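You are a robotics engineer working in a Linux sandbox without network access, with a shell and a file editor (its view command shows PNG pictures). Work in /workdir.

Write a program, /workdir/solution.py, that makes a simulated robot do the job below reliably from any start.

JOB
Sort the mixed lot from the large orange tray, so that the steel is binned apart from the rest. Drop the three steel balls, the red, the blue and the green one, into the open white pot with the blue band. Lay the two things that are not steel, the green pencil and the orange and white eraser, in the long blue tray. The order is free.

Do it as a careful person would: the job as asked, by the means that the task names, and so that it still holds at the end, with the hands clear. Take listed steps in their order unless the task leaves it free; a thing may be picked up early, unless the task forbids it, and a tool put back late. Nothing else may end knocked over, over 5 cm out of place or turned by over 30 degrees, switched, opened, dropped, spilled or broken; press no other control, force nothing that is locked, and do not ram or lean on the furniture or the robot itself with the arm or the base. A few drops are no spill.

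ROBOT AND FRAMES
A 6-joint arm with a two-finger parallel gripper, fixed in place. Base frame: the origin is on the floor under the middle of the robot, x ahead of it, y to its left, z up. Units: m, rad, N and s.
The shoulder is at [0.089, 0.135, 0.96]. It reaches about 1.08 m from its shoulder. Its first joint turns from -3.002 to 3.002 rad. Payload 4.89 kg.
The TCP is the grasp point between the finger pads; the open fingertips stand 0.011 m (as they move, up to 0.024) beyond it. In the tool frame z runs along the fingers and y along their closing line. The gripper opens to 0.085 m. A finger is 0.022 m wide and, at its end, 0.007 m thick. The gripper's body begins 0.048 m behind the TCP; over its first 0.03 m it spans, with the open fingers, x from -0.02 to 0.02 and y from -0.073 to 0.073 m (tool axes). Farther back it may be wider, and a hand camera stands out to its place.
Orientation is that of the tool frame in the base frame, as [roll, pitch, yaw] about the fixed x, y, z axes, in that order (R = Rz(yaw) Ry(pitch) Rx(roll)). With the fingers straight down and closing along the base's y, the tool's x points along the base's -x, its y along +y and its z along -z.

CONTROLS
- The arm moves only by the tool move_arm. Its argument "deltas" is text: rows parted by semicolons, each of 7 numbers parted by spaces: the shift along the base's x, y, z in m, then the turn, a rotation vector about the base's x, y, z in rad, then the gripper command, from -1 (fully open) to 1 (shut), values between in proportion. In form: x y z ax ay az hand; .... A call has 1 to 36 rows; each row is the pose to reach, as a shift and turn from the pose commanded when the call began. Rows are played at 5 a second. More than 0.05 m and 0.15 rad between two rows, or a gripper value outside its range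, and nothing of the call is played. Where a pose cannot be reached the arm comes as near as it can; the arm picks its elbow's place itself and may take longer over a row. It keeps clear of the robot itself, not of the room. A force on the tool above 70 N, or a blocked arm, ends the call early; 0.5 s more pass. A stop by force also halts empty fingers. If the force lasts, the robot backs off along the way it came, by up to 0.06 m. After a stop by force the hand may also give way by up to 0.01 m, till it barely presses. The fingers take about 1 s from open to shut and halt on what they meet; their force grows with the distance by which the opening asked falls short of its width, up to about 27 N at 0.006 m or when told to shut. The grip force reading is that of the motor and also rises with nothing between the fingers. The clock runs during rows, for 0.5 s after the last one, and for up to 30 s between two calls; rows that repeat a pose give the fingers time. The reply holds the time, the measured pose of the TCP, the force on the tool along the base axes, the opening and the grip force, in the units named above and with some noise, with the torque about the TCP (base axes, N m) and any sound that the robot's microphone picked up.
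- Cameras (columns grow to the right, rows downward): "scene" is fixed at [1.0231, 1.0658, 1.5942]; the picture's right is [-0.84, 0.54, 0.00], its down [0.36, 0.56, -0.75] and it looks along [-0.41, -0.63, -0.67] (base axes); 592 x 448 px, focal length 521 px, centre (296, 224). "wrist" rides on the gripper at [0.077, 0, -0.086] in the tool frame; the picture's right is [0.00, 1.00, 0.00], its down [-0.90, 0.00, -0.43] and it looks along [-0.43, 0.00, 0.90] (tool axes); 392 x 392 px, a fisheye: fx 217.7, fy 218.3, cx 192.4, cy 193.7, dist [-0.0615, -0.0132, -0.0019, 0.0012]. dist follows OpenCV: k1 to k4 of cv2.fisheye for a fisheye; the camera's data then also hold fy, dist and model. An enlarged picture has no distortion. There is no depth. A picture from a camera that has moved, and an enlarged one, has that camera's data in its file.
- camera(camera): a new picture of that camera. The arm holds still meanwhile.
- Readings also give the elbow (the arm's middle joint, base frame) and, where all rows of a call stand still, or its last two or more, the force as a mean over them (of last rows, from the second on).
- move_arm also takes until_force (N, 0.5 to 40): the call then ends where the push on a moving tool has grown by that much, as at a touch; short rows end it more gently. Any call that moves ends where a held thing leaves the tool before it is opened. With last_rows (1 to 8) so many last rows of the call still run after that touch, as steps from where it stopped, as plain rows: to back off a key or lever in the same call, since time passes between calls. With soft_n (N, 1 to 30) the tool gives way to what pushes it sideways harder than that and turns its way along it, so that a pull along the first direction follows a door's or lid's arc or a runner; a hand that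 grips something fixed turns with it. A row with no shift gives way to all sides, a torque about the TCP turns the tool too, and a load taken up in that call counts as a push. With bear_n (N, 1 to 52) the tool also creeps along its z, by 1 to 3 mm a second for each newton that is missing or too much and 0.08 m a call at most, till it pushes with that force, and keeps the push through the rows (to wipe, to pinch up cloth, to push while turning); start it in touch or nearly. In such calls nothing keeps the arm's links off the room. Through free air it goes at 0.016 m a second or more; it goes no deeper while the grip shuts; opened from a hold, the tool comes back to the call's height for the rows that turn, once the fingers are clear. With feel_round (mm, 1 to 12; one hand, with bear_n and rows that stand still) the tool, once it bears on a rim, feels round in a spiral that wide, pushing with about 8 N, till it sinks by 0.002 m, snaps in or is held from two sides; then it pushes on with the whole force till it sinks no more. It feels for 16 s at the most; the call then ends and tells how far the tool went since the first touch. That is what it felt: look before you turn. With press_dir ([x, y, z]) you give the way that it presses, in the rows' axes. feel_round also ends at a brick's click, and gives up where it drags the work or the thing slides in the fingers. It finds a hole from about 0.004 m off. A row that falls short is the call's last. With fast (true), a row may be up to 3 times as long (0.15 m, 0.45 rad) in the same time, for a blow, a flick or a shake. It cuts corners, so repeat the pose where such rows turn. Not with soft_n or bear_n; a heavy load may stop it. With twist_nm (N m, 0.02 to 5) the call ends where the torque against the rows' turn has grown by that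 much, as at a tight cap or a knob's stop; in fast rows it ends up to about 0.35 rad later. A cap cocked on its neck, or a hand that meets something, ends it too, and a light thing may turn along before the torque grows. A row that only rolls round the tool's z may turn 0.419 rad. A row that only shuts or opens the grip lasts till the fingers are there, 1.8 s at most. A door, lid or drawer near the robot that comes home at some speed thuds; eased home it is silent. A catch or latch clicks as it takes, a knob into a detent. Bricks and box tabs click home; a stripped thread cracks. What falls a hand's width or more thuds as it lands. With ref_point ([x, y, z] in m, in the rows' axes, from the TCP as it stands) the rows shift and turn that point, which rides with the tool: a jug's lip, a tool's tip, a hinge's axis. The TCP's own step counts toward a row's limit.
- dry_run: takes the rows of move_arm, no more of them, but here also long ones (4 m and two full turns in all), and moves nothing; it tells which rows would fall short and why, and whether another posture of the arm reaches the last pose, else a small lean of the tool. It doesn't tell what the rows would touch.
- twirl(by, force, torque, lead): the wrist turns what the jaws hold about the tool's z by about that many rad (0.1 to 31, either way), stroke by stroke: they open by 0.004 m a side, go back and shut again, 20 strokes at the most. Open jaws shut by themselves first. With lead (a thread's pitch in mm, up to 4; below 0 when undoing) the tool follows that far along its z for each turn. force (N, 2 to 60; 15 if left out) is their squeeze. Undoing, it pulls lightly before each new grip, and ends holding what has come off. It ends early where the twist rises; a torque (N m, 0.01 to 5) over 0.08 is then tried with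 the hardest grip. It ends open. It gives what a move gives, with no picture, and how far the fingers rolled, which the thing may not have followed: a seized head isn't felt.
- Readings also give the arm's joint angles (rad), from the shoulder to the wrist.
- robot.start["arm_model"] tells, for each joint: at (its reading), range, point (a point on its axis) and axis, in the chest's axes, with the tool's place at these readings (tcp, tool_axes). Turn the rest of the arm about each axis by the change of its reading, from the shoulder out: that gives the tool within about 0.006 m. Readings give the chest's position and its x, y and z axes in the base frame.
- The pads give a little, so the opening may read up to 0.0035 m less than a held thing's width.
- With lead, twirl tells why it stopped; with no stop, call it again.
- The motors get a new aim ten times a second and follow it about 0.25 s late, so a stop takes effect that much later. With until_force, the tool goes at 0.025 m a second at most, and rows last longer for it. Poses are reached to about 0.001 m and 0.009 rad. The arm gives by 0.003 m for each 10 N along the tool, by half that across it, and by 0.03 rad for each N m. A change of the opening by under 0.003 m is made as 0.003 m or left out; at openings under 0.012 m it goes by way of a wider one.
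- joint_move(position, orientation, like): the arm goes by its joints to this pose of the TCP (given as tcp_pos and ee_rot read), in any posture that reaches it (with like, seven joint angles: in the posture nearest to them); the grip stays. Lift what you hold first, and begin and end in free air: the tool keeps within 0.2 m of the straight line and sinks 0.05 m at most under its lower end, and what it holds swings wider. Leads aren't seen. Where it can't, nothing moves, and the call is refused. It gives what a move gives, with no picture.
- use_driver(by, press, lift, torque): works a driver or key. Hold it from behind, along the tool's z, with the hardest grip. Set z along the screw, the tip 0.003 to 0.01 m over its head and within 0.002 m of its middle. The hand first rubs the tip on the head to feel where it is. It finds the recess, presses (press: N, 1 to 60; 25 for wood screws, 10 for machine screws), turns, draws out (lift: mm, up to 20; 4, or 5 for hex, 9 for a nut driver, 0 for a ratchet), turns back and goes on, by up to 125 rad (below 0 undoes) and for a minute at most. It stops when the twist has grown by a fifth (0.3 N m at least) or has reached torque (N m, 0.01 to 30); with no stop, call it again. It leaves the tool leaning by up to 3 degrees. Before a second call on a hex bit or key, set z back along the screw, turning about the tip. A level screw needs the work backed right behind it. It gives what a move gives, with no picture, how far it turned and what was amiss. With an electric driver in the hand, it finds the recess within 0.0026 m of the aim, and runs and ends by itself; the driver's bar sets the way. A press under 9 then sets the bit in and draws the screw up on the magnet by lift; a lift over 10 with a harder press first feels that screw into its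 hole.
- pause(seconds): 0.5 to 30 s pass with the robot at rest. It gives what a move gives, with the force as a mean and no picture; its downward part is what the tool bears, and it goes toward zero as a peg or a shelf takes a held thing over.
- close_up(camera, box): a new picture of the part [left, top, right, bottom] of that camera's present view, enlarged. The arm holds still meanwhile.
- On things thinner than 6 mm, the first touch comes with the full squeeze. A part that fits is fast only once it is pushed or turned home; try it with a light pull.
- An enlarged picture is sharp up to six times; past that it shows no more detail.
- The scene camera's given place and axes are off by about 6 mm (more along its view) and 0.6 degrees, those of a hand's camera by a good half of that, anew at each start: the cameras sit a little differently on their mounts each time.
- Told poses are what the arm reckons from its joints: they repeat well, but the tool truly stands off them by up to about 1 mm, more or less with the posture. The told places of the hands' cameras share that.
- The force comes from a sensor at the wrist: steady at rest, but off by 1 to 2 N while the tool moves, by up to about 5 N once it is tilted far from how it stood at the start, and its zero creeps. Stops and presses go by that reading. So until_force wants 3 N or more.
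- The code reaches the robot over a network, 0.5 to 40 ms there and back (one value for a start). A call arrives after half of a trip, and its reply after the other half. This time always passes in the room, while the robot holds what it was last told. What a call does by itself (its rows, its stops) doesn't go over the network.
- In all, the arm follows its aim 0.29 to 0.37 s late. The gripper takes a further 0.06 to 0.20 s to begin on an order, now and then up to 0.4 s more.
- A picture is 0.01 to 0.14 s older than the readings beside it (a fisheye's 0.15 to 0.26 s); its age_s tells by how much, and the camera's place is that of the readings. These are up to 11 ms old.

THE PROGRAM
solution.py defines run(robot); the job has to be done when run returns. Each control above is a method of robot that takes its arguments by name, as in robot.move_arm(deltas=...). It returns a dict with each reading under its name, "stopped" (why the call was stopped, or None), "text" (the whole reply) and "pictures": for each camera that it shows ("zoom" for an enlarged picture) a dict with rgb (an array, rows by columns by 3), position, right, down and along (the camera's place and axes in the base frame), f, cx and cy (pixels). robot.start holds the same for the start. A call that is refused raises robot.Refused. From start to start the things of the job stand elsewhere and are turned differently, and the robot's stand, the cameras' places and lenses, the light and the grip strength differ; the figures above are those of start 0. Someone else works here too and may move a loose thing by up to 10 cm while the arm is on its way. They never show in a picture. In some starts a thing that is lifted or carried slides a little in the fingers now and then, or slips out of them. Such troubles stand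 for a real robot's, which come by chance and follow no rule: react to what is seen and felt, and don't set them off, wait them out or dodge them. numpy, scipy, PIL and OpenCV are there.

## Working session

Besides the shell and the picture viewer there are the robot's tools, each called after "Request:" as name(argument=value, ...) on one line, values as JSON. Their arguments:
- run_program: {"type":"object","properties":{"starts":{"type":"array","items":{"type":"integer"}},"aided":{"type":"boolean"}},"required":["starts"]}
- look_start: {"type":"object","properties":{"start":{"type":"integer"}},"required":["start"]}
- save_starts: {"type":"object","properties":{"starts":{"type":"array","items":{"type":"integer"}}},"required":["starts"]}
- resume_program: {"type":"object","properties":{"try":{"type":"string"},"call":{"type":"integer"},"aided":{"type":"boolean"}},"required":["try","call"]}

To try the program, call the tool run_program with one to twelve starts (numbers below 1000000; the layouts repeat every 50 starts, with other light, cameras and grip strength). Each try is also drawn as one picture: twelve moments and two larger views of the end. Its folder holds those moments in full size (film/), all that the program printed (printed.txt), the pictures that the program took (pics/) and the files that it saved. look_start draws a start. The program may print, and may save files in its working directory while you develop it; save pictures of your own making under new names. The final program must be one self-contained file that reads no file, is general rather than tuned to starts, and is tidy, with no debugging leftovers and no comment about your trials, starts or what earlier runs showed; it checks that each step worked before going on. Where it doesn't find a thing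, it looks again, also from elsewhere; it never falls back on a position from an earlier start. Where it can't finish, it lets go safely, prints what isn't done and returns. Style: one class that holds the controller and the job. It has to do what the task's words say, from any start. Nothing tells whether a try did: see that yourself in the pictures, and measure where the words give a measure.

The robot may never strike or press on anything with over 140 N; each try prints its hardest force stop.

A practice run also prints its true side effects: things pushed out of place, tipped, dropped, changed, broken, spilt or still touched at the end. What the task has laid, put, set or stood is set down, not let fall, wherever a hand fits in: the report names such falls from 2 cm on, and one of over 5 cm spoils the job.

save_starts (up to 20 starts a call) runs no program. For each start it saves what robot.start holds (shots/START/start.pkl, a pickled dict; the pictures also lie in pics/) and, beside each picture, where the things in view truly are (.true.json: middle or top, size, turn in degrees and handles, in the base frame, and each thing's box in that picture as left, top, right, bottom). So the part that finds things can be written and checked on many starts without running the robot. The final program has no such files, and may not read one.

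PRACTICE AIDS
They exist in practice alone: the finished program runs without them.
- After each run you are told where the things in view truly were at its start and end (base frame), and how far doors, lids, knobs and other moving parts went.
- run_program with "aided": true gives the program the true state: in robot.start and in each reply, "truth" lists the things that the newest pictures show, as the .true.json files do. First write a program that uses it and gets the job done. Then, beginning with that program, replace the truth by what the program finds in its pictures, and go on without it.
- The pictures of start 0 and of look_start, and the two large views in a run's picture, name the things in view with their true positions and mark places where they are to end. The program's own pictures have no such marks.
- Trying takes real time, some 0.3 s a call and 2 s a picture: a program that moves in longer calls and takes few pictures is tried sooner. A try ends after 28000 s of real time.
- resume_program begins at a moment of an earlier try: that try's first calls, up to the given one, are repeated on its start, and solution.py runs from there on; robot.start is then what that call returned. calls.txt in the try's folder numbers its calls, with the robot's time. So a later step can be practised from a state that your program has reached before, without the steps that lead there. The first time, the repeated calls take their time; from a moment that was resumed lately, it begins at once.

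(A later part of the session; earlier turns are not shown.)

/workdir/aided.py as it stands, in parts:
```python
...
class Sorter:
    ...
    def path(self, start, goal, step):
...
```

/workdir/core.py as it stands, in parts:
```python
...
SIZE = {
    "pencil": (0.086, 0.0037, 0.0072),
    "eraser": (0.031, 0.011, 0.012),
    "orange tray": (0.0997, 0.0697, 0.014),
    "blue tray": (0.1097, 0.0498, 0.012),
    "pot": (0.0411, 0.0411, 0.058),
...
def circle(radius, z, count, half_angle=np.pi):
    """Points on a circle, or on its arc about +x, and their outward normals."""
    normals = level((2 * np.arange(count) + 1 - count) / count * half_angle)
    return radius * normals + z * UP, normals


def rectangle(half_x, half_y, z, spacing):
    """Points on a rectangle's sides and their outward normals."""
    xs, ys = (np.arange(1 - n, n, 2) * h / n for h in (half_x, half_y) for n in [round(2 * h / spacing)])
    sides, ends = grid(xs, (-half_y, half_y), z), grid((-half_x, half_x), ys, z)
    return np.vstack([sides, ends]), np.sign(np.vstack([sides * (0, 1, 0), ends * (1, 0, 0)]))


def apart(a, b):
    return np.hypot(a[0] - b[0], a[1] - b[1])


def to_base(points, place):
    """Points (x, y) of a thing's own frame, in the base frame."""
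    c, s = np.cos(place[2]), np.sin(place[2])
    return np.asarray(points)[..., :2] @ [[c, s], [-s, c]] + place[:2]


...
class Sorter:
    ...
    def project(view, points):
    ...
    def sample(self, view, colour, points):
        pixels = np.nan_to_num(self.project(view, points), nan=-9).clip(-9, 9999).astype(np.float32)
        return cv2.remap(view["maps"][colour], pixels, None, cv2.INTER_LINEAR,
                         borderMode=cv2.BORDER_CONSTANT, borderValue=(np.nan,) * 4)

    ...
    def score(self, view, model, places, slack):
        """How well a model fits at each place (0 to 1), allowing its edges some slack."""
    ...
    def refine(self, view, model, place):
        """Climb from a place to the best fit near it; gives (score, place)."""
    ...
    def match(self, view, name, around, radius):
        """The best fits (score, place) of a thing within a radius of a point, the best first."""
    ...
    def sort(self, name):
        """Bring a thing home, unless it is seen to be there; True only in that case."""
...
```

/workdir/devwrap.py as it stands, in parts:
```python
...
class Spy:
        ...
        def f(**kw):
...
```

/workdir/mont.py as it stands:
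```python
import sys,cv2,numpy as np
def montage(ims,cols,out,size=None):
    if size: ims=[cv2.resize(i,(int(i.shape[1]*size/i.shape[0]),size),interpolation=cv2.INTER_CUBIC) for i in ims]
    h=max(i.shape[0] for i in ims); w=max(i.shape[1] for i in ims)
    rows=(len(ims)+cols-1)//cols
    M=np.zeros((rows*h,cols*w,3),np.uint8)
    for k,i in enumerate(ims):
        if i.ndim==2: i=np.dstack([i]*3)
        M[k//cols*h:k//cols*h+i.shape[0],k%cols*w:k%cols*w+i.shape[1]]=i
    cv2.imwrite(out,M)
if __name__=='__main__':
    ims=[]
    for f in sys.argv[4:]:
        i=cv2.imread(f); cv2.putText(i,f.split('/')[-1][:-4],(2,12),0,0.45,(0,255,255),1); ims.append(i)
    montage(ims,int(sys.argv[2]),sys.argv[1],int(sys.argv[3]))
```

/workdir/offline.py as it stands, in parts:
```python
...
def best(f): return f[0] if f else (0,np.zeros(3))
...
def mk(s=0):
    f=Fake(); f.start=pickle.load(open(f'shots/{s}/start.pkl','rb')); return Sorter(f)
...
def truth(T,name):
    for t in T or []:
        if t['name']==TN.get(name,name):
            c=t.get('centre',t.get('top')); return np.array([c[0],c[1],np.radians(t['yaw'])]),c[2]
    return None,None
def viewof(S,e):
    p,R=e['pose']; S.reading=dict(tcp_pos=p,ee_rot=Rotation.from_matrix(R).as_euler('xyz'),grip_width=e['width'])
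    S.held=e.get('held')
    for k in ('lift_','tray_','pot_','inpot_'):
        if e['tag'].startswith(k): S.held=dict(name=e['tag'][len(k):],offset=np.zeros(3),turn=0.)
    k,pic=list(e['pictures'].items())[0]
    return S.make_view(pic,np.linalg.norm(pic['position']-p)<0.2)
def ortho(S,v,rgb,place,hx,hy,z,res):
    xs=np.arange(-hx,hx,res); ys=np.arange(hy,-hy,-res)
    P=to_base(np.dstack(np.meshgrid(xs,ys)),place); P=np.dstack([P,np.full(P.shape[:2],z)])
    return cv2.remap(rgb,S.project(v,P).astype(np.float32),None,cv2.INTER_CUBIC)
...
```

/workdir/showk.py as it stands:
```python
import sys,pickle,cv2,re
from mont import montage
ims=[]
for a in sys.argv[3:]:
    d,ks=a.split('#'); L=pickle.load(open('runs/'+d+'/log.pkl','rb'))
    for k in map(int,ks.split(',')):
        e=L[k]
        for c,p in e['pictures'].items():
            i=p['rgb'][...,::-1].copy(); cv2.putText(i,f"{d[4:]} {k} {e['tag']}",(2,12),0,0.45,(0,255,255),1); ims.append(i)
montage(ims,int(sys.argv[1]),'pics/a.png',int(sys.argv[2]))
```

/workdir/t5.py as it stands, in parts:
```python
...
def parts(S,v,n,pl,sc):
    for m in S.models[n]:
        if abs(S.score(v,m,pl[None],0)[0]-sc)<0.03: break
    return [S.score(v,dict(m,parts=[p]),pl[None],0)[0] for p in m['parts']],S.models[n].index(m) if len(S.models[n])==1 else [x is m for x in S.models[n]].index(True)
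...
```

View /workdir/pics/a.png

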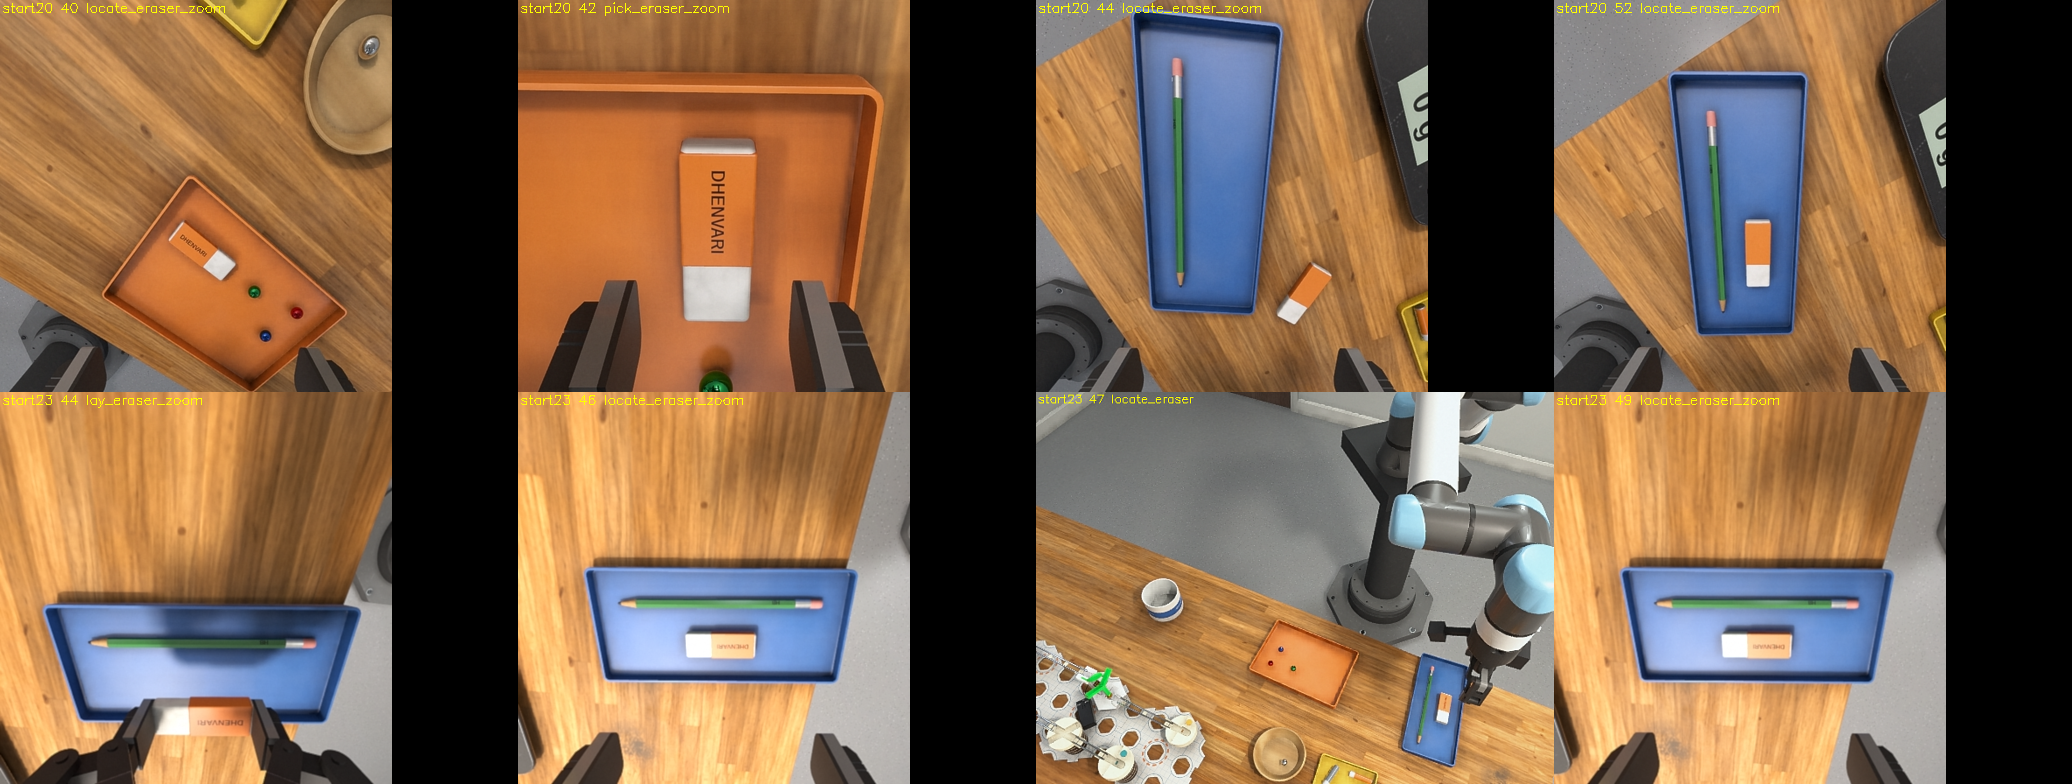

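```bash
cd /workdir && cat offline.py; echo ----; cat t6.py; echo ----; cat t1.py; sed -n 1,22p runs/016_start16/dev.txt | cut -c1-160; python showk.py 4 392 016_start16#0,5,7,9,11,13,17,19
```

```text
import pickle,glob,json,numpy as np,cv2,time,importlib,sys
from scipy.spatial.transform import Rotation
from scipy.optimize import least_squares
import core
from core import *
if not hasattr(Sorter,'pose'):
    Sorter.pose=lambda s:(np.array(s.reading['tcp_pos']),Rotation.from_euler('xyz',s.reading['ee_rot']).as_matrix())
    Sorter.tip_length=staticmethod(lambda w:0.0243-0.057+np.sqrt(0.057**2-(w/2-0.0063)**2))
def best(f): return f[0] if f else (0,np.zeros(3))
class Fake: pass
def mk(s=0):
    f=Fake(); f.start=pickle.load(open(f'shots/{s}/start.pkl','rb')); return Sorter(f)
TN={'pot':'ball pot',"pot's side":'ball pot','blue tray':'blue rail tray','orange tray':'orange block tray'}
def truth(T,name):
    for t in T or []:
        if t['name']==TN.get(name,name):
            c=t.get('centre',t.get('top')); return np.array([c[0],c[1],np.radians(t['yaw'])]),c[2]
    return None,None
def viewof(S,e):
    p,R=e['pose']; S.reading=dict(tcp_pos=p,ee_rot=Rotation.from_matrix(R).as_euler('xyz'),grip_width=e['width'])
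    S.held=e.get('held')
    for k in ('lift_','tray_','pot_','inpot_'):
        if e['tag'].startswith(k): S.held=dict(name=e['tag'][len(k):],offset=np.zeros(3),turn=0.)
    k,pic=list(e['pictures'].items())[0]
    return S.make_view(pic,np.linalg.norm(pic['position']-p)<0.2)
def ortho(S,v,rgb,place,hx,hy,z,res):
    xs=np.arange(-hx,hx,res); ys=np.arange(hy,-hy,-res)
    P=to_base(np.dstack(np.meshgrid(xs,ys)),place); P=np.dstack([P,np.full(P.shape[:2],z)])
    return cv2.remap(rgb,S.project(v,P).astype(np.float32),None,cv2.INTER_CUBIC)
def calib(S,L):
    obs=[]
    for e in L:
        if e['tag'] in('cal_zoom',) or e['tag'].endswith('ball_zoom') and e['tag'].startswith('hover'):
            v=viewof(S,e)
            for b in BALLS:
                t,z=truth(e['truth'],b)
                if t is None or (e['tag'].startswith('hover') and b not in e['tag']): continue
                sc,pl=best(S.match(v,b,t,0.02))
                if sc>0.5: obs.append((v,np.array([t[0],t[1],0.80835]),S.project(v,np.array([pl[0],pl[1],S.floor+0.00635]))))
    def res(m):
        r=[m[:3]/0.004*0.0003,m[3:]/0.007*0.0003]
        for v,P,px in obs:
            w=dict(v); w['position'],w['axes']=S.mounted(v,m)
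            r.append((S.project(w,P)-px)/v['focal']*np.linalg.norm(P-v['position']))
        return np.concatenate(r)*1000
    o=least_squares(res,np.zeros(6),x_scale=0.003); S.mount=o.x
    return o.x,np.sqrt(np.mean(o.fun[6:]**2)),len(obs)
----
from offline import *
np.set_printoptions(suppress=True,linewidth=200)
for d in sys.argv[1:]:
    L=pickle.load(open(d+'/log.pkl','rb')); S=mk()
    obs=[]
    for k,e in enumerate(L):
        if not e['tag'].endswith('zoom') or e['held']: continue
        S.mount=L[-1]['mount']; S.floor=L[-1]['floor']; v=None
        for b in BALLS:
            t,z=truth(e['truth'],b)
            if t is None: continue
            v=v or viewof(S,e)
            sc,pl=best(S.match(v,b,t,0.012))
            if sc>0.85: obs.append((v,np.array([t[0],t[1],0.80835]),v['axes']@unit(np.array([pl[0],pl[1],S.floor+0.00635])-v['position']),e['tag'],k))
    for free in (0,1):
        def res(m):
            r=[m[:3]/0.01*0.0003,m[3:6]/0.02*0.0003,[m[6]*(1e-4 if free else 10)]]
            for v,P,ray,_,_ in obs:
                p,A=S.mounted(v,m[:6]); ray=unit(ray*(1+m[6],1+m[6],1))
                r.append(np.cross(A@(P-p),ray)[:2])
            return np.concatenate(r)*1000
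        o=least_squares(res,np.zeros(7),x_scale=0.003)
        print(d,len(obs),np.round(o.x*1000,1),'rms %.2f'%np.sqrt(np.mean(o.fun[7:]**2)),' online',np.round(L[-1]['mount']*1000,1),L[-1]['floor'])
----
from offline import *
R={}
for s in range(30):
    S=mk(s); v=S.make_view(S.robot.start['pictures']['scene'],False)
    T=json.load(open(f'shots/{s}/pics/000_scene.true.json'))['things']
    for n in ('orange tray','blue tray',"pot"):
        t0=time.time(); F=S.match(v,n,np.zeros(2),1.15)
        t,_=truth(T,n)
        if n=='orange tray': t=truth(T,'pencil')[0]+[0.0283,0.0283,0]
        ok=[np.linalg.norm(p[:2]-t[:2])<0.05 for _,p in F]
        R.setdefault(n,[]).append((max([f[0] for f,o in zip(F,ok) if o]+[0]),max([f[0] for f,o in zip(F,ok) if not o]+[0]),time.time()-t0))
for n,a in R.items():
    a=np.array(a); print(n,'true',np.round(a[:,0],2),'\n  false',np.round(a[:,1],2),a[:,2].max())
  [7.7] #2 locate_pot_zoom: find pot ['0.81', '0.83/0.67'] [ 0.851  0.439 -2.159] err -0.7 -2.7
  [9.6] #4 locate_pot_zoom: find pot ['0.81'] [ 0.851  0.439 -0.802] err -0.8 -3.1
  [20.3] #7 locate_blue tray_zoom: find blue tray ['0.44/0.42', '0.42/0.42'] None 
  [24.6] #9 locate_blue tray_zoom: find blue tray ['', ''] None 
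  [26.8] #11 locate_blue tray_zoom: find blue tray ['0.33/0.33', '0.43/0.42'] None 
  [29.6] #13 locate_blue tray_zoom: find blue tray ['0.33/0.32', '0.54/0.35'] None 
  [32.5] #15 locate_blue tray_zoom: find blue tray ['', ''] None 
  [35.7] #17 locate_blue tray_zoom: find blue tray ['', ''] None 
  [39.7] #19 locate_blue tray_zoom: find blue tray ['0.83/0.70', '0.80/0.59'] [0.409 0.78  2.909] err 2.1 -1.3 -0.3
  [42.9] #21 locate_blue tray_zoom: find blue tray ['0.81/0.65'] [0.406 0.783 2.897] err -1.4 0.2 -1.0
  [47.6] #24 locate_orange tray_zoom: find orange tray ['0.80/0.56'] [0.619 0.517 2.353] err 2.2 -2.1 -0.2
  [50.4] #26 locate_orange tray_zoom: find orange tray ['0.82/0.50'] [0.62  0.517 2.353] err 2.4 -1.6 -0.2
  [50.4] #28 survey_orange tray_zoom: find pencil ['0.92'] [0.59  0.493 5.49 ] err -1.2 1.8 -0.4
  [50.4] #28 survey_orange tray_zoom: find eraser ['0.93/0.84'] [0.602 0.573 5.488] err 0.9 0.3 -0.6
  [50.4] #28 survey_orange tray_zoom: find red ball ['0.92'] [ 0.689  0.499 -2.977] err 0.3 0.3
  [50.4] #28 survey_orange tray_zoom: find blue ball ['0.90'] [0.658 0.475 3.12 ] err 0.0 0.6
  [50.4] #28 survey_orange tray_zoom: find green ball ['0.91/0.67'] [ 0.648  0.527 -2.641] err 0.7 0.4
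  [57.9] #30 calibrate_orange tray_zoom: find red ball ['0.94'] [0.687 0.496 2.864] err -1.7 -2.7
  [57.9] #30 calibrate_orange tray_zoom: find blue ball ['0.92'] [0.656 0.472 3.12 ] err -2.3 -2.1
  [57.9] #30 calibrate_orange tray_zoom: find green ball ['0.93/0.61'] [ 0.645  0.524 -2.641] err -1.6 -2.6
  [60.2] #32 calibrate_orange tray_zoom: find red ball ['0.93'] [0.688 0.496 2.864] err -0.9 -2.5
  [60.2] #32 calibrate_orange tray_zoom: find blue ball ['0.88'] [0.656 0.472 3.12 ] err -2.1 -2.0
```

View /workdir/pics/a.png

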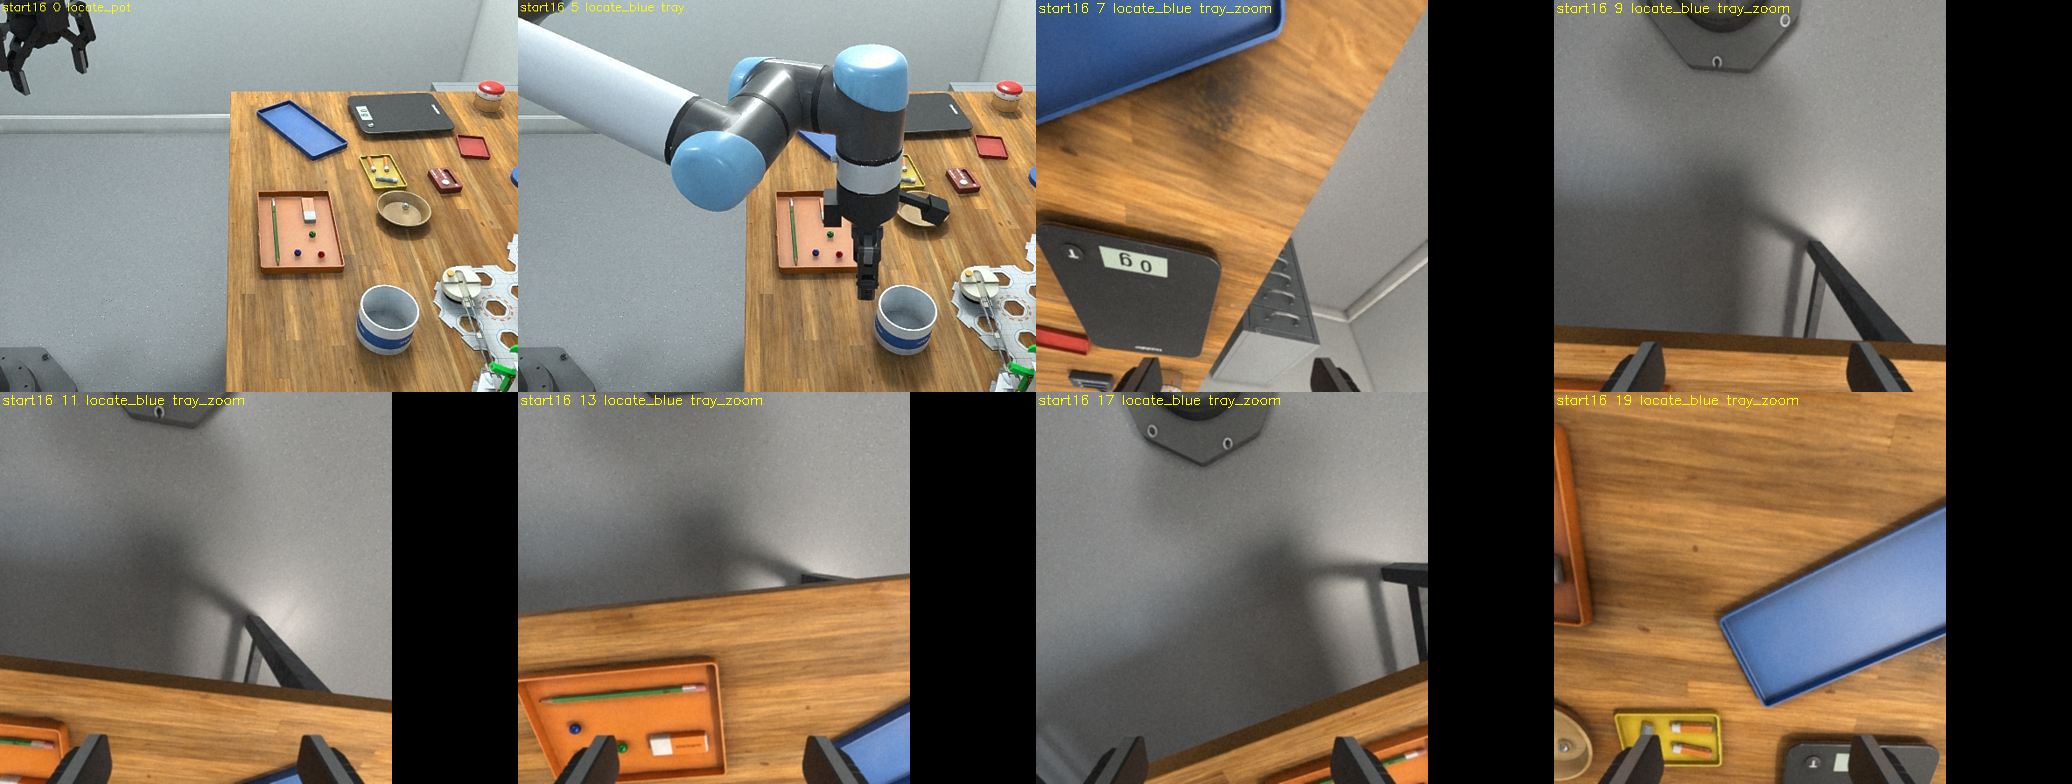

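```bash
cd /workdir && cat > t7.py <<'EOF'
from offline import *
from mont import montage
np.set_printoptions(suppress=True,linewidth=200,precision=2)
ims=[];rows=[]
for d in sorted(glob.glob('runs/01[056]*')):
    L=pickle.load(open(d+'/log.pkl','rb')); S=mk(); n=0
    for k,e in enumerate(L):
        if not (e['tag'].startswith('locate_eraser') and e['tag'].endswith('zoom')) or e['held']: continue
        t,z=truth(e['truth'],'eraser')
        if t is None: continue
        tilt=[q['tilt'] for q in e['truth'] if q['name']=='eraser'][0]
        S.mount=e['mount']; S.floor=e['floor']; v=viewof(S,e)
        sc,pl=best(S.match(v,'eraser',t,0.012))
        if sc<0.6: continue
        rgb=e['pictures']['zoom']['rgb']
        if n in (0,1) or tilt:
            o=ortho(S,v,rgb,pl,0.036,0.015,S.floor+0.012,0.0004)[...,::-1].copy(); cv2.putText(o,f'{d[5:]}#{k} {tilt}',(1,9),0,0.35,(0,0,0),1); ims.append(o)
        n+=1
        rows.append((d,k,tilt,sc,v,pl,S.floor))
pickle.dump(rows,open('/tmp/er.pkl','wb'))
while len(ims)%8: ims.append(ims[0]*0)
cv2.imwrite('pics/a.png',np.vstack([np.hstack(ims[i:i+8]) for i in range(0,len(ims),8)]))
print(len(rows))
EOF
python t7.py
```

```text
Traceback (most recent call last):
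  File "/workdir/t7.py", line 6, in <module>
    L=pickle.load(open(d+'/log.pkl','rb')); S=mk(); n=0
                                              ~~^^
  File "/workdir/offline.py", line 12, in mk
    f=Fake(); f.start=pickle.load(open(f'shots/{s}/start.pkl','rb')); return Sorter(f)
                                                                             ~~~~~~^^^
  File "/workdir/core.py", line 120, in __init__
    self.troubles = (Mishap, robot.Refused)
                             ^^^^^^^^^^^^^
AttributeError: 'Fake' object has no attribute 'Refused'
```

View /workdir/pics/a.png

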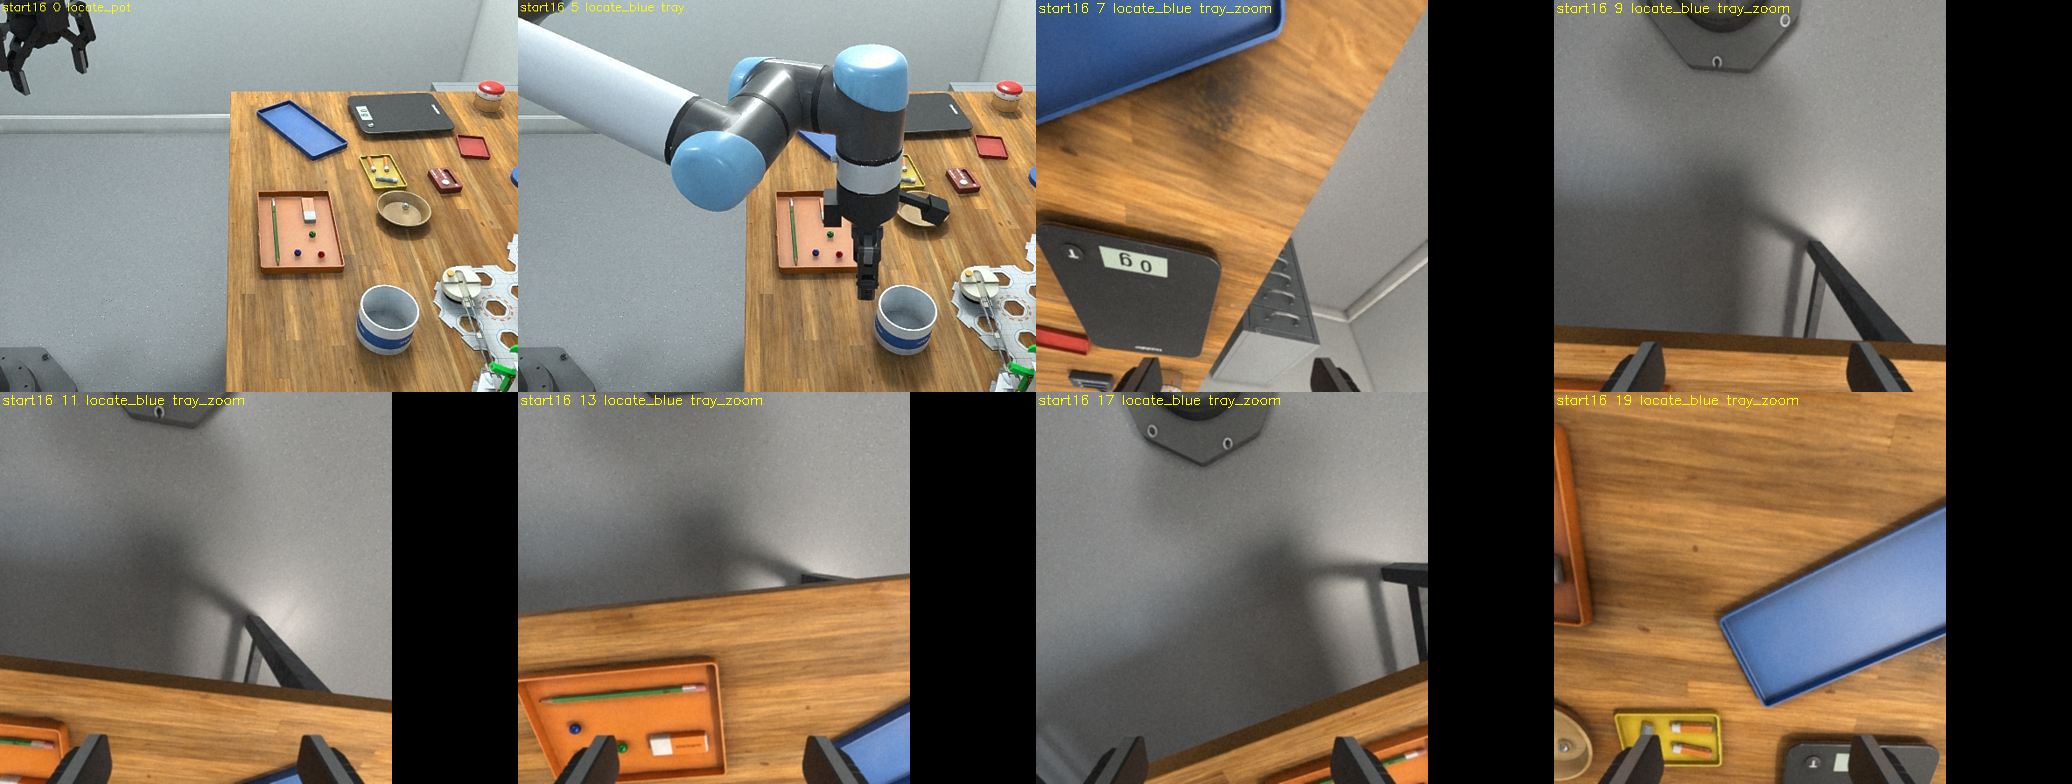

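```bash
cd /workdir && sed -i 's/^class Fake: pass/class Fake: Refused=RuntimeError/' offline.py && python t7.py
```

```text
88
```

View /workdir/pics/a.png

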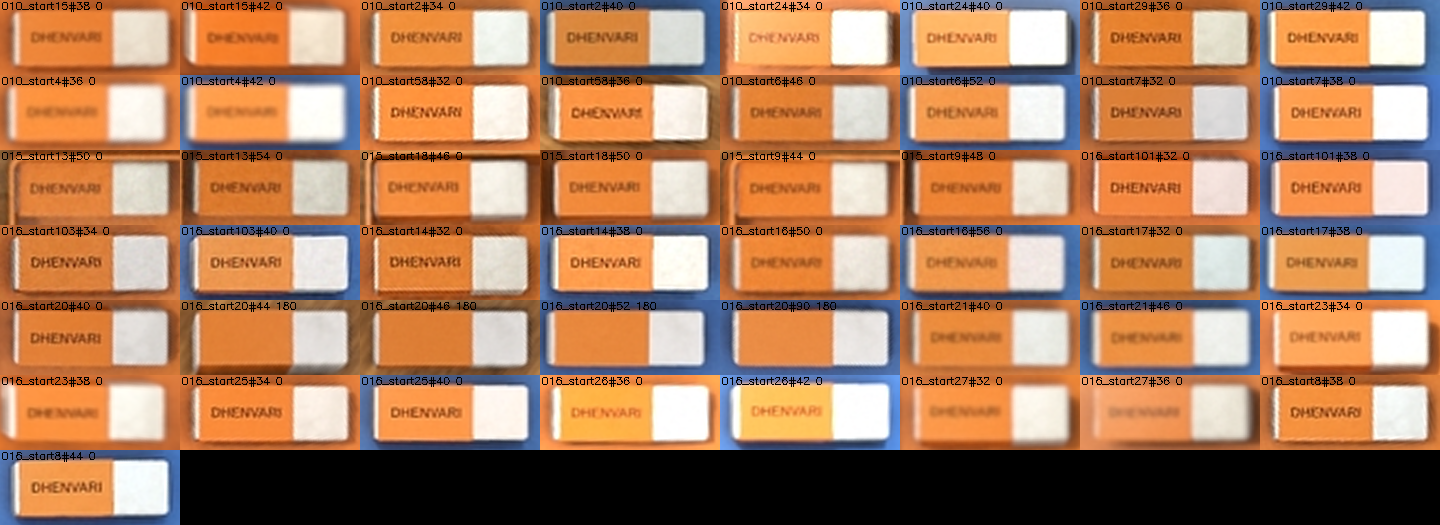

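```bash
cd /workdir && cat > t8.py <<'EOF'
from offline import *
np.set_printoptions(suppress=True,linewidth=200,precision=2)
rows=pickle.load(open('/tmp/er.pkl','rb')); S=mk()
out=[]
for d,k,tilt,sc,v,pl,fl in rows:
    S.floor=fl
    ys=np.arange(-7,8)*0.001; xs=np.linspace(-0.022,0.002,24)
    P=to_base(np.dstack(np.meshgrid(xs,ys)),pl); P=np.dstack([P,np.full(P.shape[:2],fl+0.012)])
    prof=S.sample(v,'tone',P)[...,:2].mean(axis=(1,2))
    ridge=(np.minimum(prof[:-10],prof[10:])-prof[5:-5]).max()
    m=S.models['eraser'][0]; parts=[]
    for p in m['parts']:
        mm=dict(m,parts=[p]); parts.append(S.score(v,mm,pl[None],0.0005)[0])
    edge=S.refine(v,S.models['eraser'][1],pl)[0]
    out.append((ridge,d[5:],k,tilt,sc,edge,np.array(parts)))
out.sort(key=lambda r:r[0])
for r in out[:14]+out[-2:]: print('%.3f'%r[0],r[1:4],'%.2f %.2f'%r[4:6],r[6])
print()
out.sort(key=lambda r:r[4])
for r in out[:10]: print('%.3f'%r[0],r[1:4],'%.2f %.2f'%r[4:6],r[6])
for d,k,tilt,sc,v,pl,fl in rows:
    if sc<0.8:
        S.floor=fl; P=to_base(S.models['eraser'][0]['parts'][2][2],pl); P=np.column_stack([P,np.full(len(P),fl+0.006)])
        print(d,k); print((np.exp(S.sample(v,'tone',P[None])[0])-10).round().astype(int).T)
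EOF
python t8.py
```

```text
0.000 ('016_start20', 52, 180) 0.95 0.75 [1.01 1.01 1.01 0.8 ]
0.000 ('016_start20', 44, 180) 0.94 0.72 [1.01 1.01 1.01 0.76]
0.000 ('016_start20', 90, 180) 0.95 0.75 [1.01 1.01 1.01 0.8 ]
0.001 ('016_start20', 46, 180) 0.96 0.75 [1.01 1.01 1.01 0.82]
0.150 ('016_start23', 49, 0) 0.69 0.67 [1.01 0.62 0.52 0.69]
0.158 ('010_start24', 34, 0) 0.91 0.76 [1.01 1.01 1.01 0.65]
0.161 ('016_start26', 42, 0) 0.91 0.75 [1.01 0.94 1.01 0.73]
0.167 ('016_start26', 76, 0) 0.93 0.81 [1.01 0.99 1.01 0.74]
0.173 ('016_start26', 36, 0) 0.92 0.76 [1.01 1.01 1.01 0.7 ]
0.177 ('016_start27', 42, 0) 0.93 0.80 [1.01 1.01 1.01 0.72]
0.179 ('016_start27', 36, 0) 0.91 0.76 [1.01 1.01 1.01 0.65]
0.189 ('010_start24', 76, 0) 0.94 0.79 [1.01 1.01 1.01 0.77]
0.207 ('010_start24', 40, 0) 0.93 0.78 [1.01 1.01 0.93 0.79]
0.209 ('010_start4', 42, 0) 0.93 0.76 [1.01 1.01 1.01 0.74]
0.292 ('010_start58', 38, 0) 0.97 0.80 [1.01 1.01 1.01 0.85]
0.293 ('010_start58', 78, 0) 0.96 0.83 [1.01 1.01 1.01 0.82]

0.150 ('016_start23', 49, 0) 0.69 0.67 [1.01 0.62 0.52 0.69]
0.242 ('015_start13', 50, 0) 0.90 0.85 [1.01 1.01 1.01 0.63]
0.158 ('010_start24', 34, 0) 0.91 0.76 [1.01 1.01 1.01 0.65]
0.179 ('016_start27', 36, 0) 0.91 0.76 [1.01 1.01 1.01 0.65]
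0.253 ('015_start9', 44, 0) 0.91 0.77 [1.01 1.01 1.01 0.66]
0.161 ('016_start26', 42, 0) 0.91 0.75 [1.01 0.94 1.01 0.73]
0.218 ('010_start4', 36, 0) 0.92 0.77 [1.01 1.01 1.01 0.69]
0.210 ('016_start23', 85, 0) 0.92 0.74 [1.01 1.01 0.95 0.74]
0.173 ('016_start26', 36, 0) 0.92 0.76 [1.01 1.01 1.01 0.7 ]
0.240 ('016_start21', 40, 0) 0.92 0.77 [1.01 1.01 1.01 0.71]
runs/016_start23 49
[[ 92 160  94 161  98 166 152 174  62 255 245 253 156 157 164 173]
 [103 166 106 174 111 180 176 190  52 215 202 219 179 172 178 190]
 [134 200 138 211 144 218 229 233  69 163 157 177 230 213 218 233]]
```

```bash
cd /workdir && cat t4.py; nproc; free -g | head -2; du -sh runs
```

```text
from offline import *
import re
M=pickle.load(open('mounts.pkl','rb'))
from collections import defaultdict
R=defaultdict(list)
names=sys.argv[1].split(',')
for d in M:
    L=pickle.load(open(d+'/log.pkl','rb')); S=mk(); S.mount=M[d]
    for k,e in enumerate(L[1:],1):
        tag=re.sub('(red|blue|green) ball','ball',e['tag'])
        if tag.startswith('lift') or tag.startswith('lost'): continue
        v=None
        for n in names:
            t,z=truth(e['truth'],n)
            if t is None or (n in LOT and z>0.815): continue
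            if v is None: v=viewof(S,e)
            c=np.array([t[0],t[1],0.808 if n!='pot' else 0.86]); ray=c-v['position']
            if np.hypot(*ray[:2])>0.16: continue
            if n in LOT and not np.isfinite(S.sample(v,'grey',c[None,None]))[0,0]: continue
            if 'zoom' in tag and 'hover' in tag and n not in e['tag']: continue
            t0=time.time(); F=S.match(v,n,t,0.15)
            err=[np.linalg.norm(p[:2]-t[:2]) for _,p in F]
            good=[f for f,x in zip(F,err) if x<0.015]; bad=[f[0] for f,x in zip(F,err) if x>0.03]
            sc,pl=best(good); l=to_local(pl,t) if good else np.full(2,np.nan)
            a=np.degrees(wrap(pl[2]-t[2],np.pi)) if good and n not in BALLS+('pot',) else 0
            R[n,tag].append((sc,max(bad+[0]),abs(l[0])*1000,abs(l[1])*1000,abs(a),time.time()-t0,f'{d[-7:]}/{k}'))
for k,a in sorted(R.items()):
    w=[x[-1] for x in a]; a=np.array([x[:-1] for x in a])
    print(f'{k[0]:11} {k[1]:21} n={len(a):2} true min {a[:,0].min():.2f} ({w[a[:,0].argmin()]}) med {np.median(a[:,0]):.2f} false {a[:,1].max():.2f} err med {np.round(np.nanmedian(a[:,2:5],0),1)} max {np.round(np.nanmax(a[:,2:5],0),1)} t {a[:,5].max():.1f}')
2
               total        used        free      shared  buff/cache   available
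Mem:               3           0           2           0           1           3
2.7G	runs
```

```bash
cd /workdir && cat > t9.py <<'EOF'
from offline import *
from collections import defaultdict
R=defaultdict(list); names=sys.argv[1].split(',')
for d in sorted(glob.glob(sys.argv[2])):
    if not os.path.exists(d+'/log.pkl') if (os:=__import__('os')) else 0: continue
    L=pickle.load(open(d+'/log.pkl','rb')); S=mk()
    for k,e in enumerate(L):
        if not e['tag'].endswith('zoom') or not e['truth']: continue
        for n in names:
            if not (e['tag'].startswith(('locate_'+n,'pick_'+n)) or (n=='pot' and e['tag'].startswith('drop'))): continue
            t,z=truth(e['truth'],n)
            if t is None: continue
            S.mount=e['mount']; S.floor=e['floor']; v=viewof(S,e)
            c=np.array([t[0],t[1],0.81 if n!='pot' else 0.86]); px=S.project(v,c)
            if not ((px>60)&(px<330)).all(): continue
            F=S.match(v,n,t,0.2); err=[np.linalg.norm(p[:2]-t[:2]) for _,p in F]
            good=[f for f,x in zip(F,err) if x<0.015]; bad=[f[0] for f,x in zip(F,err) if x>0.04]
            sc,pl=best(good); R[n,e['tag'][:4]].append((sc,max(bad+[0]),np.linalg.norm(pl[:2]-t[:2])*1000,f'{d[5:]}#{k}'))
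for k,a in sorted(R.items()):
    print(k,len(a),'med %.2f'%np.median([x[0] for x in a]),'err med %.1f max %.1f'%(np.median([x[2] for x in a]),max(x[2] for x in a)))
    print('  low',[('%.2f'%x[0],x[3]) for x in sorted(a)[:6]])
    print('  false',[('%.2f'%x[1],x[3]) for x in sorted(a,key=lambda x:-x[1])[:4]])
EOF
time python t9.py eraser,pot 'runs/01[06]*'
```

```text
('eraser', 'loca') 70 med 0.95 err med 1.2 max 9.2
  low [('0.60', '016_start23#46'), ('0.69', '016_start23#49'), ('0.90', '010_start24#34'), ('0.91', '016_start27#36'), ('0.92', '016_start26#42'), ('0.92', '010_start4#36')]
  false [('0.82', '016_start23#40'), ('0.78', '010_start58#38'), ('0.75', '016_start103#74'), ('0.71', '016_start14#76')]
('eraser', 'pick') 22 med 0.92 err med 1.4 max 2.4
  low [('0.91', '016_start23#42'), ('0.91', '010_start4#38'), ('0.91', '016_start21#42'), ('0.91', '010_start7#34'), ('0.91', '016_start27#38'), ('0.92', '016_start26#38')]
  false [('0.83', '016_start8#40'), ('0.76', '016_start17#34'), ('0.75', '016_start21#42'), ('0.73', '010_start7#34')]
('pot', 'drop') 66 med 0.90 err med 0.9 max 2.0
  low [('0.84', '016_start26#48'), ('0.87', '016_start26#66'), ('0.87', '010_start15#64'), ('0.87', '016_start20#78'), ('0.87', '010_start29#48'), ('0.87', '010_start15#74')]
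  false [('0.41', '016_start103#54'), ('0.40', '010_start2#66'), ('0.39', '010_start4#66'), ('0.38', '016_start27#66')]
('pot', 'loca') 26 med 0.81 err med 3.2 max 7.7
  low [('0.67', '016_start14#2'), ('0.68', '010_start15#4'), ('0.68', '010_start6#2'), ('0.69', '016_start23#2'), ('0.69', '016_start8#4'), ('0.69', '016_start8#2')]
  false [('0.50', '016_start26#2'), ('0.44', '016_start27#2'), ('0.43', '016_start17#2'), ('0.43', '016_start20#4')]
real	1m47.057s
user	1m36.255s
sys	0m5.537s
```

```bash
cd /workdir && cat > t10.py <<'EOF'
from offline import *
from mont import montage
np.set_printoptions(suppress=True,linewidth=200,precision=2)
n=sys.argv[1]; mode=sys.argv[2]; ims=[]
for a in sys.argv[3:]:
    d,k=a.split('#'); L=pickle.load(open('runs/'+d+'/log.pkl','rb')); e=L[int(k)]; S=mk()
    S.mount=e['mount']; S.floor=e['floor']; v=viewof(S,e); t,z=truth(e['truth'],n)
    F=S.match(v,n,t,0.2)
    F=[f for f in F if (apart(f[1],t)>0.04)==(mode=='false')]; sc,pl=max(F,key=lambda f:f[0])
    for m in S.models[n]:
        print(a,'%.2f'%S.score(v,m,pl[None],0.0005)[0],np.array([S.score(v,dict(m,parts=[p]),pl[None],0.0005)[0] for p in m['parts']]))
    im=list(e['pictures'].values())[0]['rgb'][...,::-1].copy()
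    P=to_base(rectangle(*SIZE[n][:2],0,0.004)[0],pl); px=S.project(v,np.column_stack([P,np.full(len(P),S.floor+SIZE[n][2])]))
    for p in px:
        if np.isfinite(p).all(): cv2.circle(im,tuple(int(x) for x in p),1,(255,0,255),-1)
    ims.append(im)
montage(ims,4,'pics/a.png',392)
EOF
python t10.py eraser false 016_start23#40 010_start58#38 016_start103#74 016_start8#40 016_start17#34 016_start21#42 016_start14#76 010_start7#34; cp pics/a.png pics/b.png; python t10.py pot true 016_start14#2 010_start15#4 010_start6#2 016_start8#4
```

```text
016_start23#40 0.82 [1.01 1.01 1.01 0.43]
016_start23#40 0.50 [0.76 1.01 0.82 0.1 ]
010_start58#38 0.55 [0.22 0.92 1.01 0.44]
010_start58#38 0.78 [0.69 0.91 1.01 0.58]
016_start103#74 0.75 [0.76 0.84 1.01 0.49]
016_start103#74 0.17 [0.43 0.01 0.92 0.2 ]
016_start8#40 0.83 [1.01 1.01 1.01 0.47]
016_start8#40 0.55 [0.74 0.68 0.98 0.19]
016_start17#34 0.76 [0.88 1.01 0.99 0.38]
016_start17#34 0.51 [0.58 1.01 0.63 0.19]
016_start21#42 0.75 [0.86 1.01 1.01 0.36]
016_start21#42 0.48 [0.58 1.01 0.63 0.14]
016_start14#76 0.53 [0.45 0.76 0.69 0.34]
016_start14#76 0.71 [0.9  0.68 1.01 0.42]
010_start7#34 0.73 [0.86 1.01 1.01 0.33]
010_start7#34 0.48 [0.56 1.01 0.63 0.15]
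016_start14#2 0.67 [1.01 0.48 0.43 1.01 0.64]
016_start14#2 0.26 [1.01 0.48 0.01 1.01]
010_start15#4 0.68 [1.01 0.45 0.89 1.01 0.34]
010_start15#4 0.26 [1.01 0.45 0.01 1.01]
010_start6#2 0.68 [1.01 0.46 0.89 1.01 0.35]
010_start6#2 0.26 [1.01 0.46 0.01 1.01]
016_start8#4 0.69 [1.01 0.43 1.   1.01 0.35]
016_start8#4 0.26 [1.01 0.43 0.01 1.01]
```

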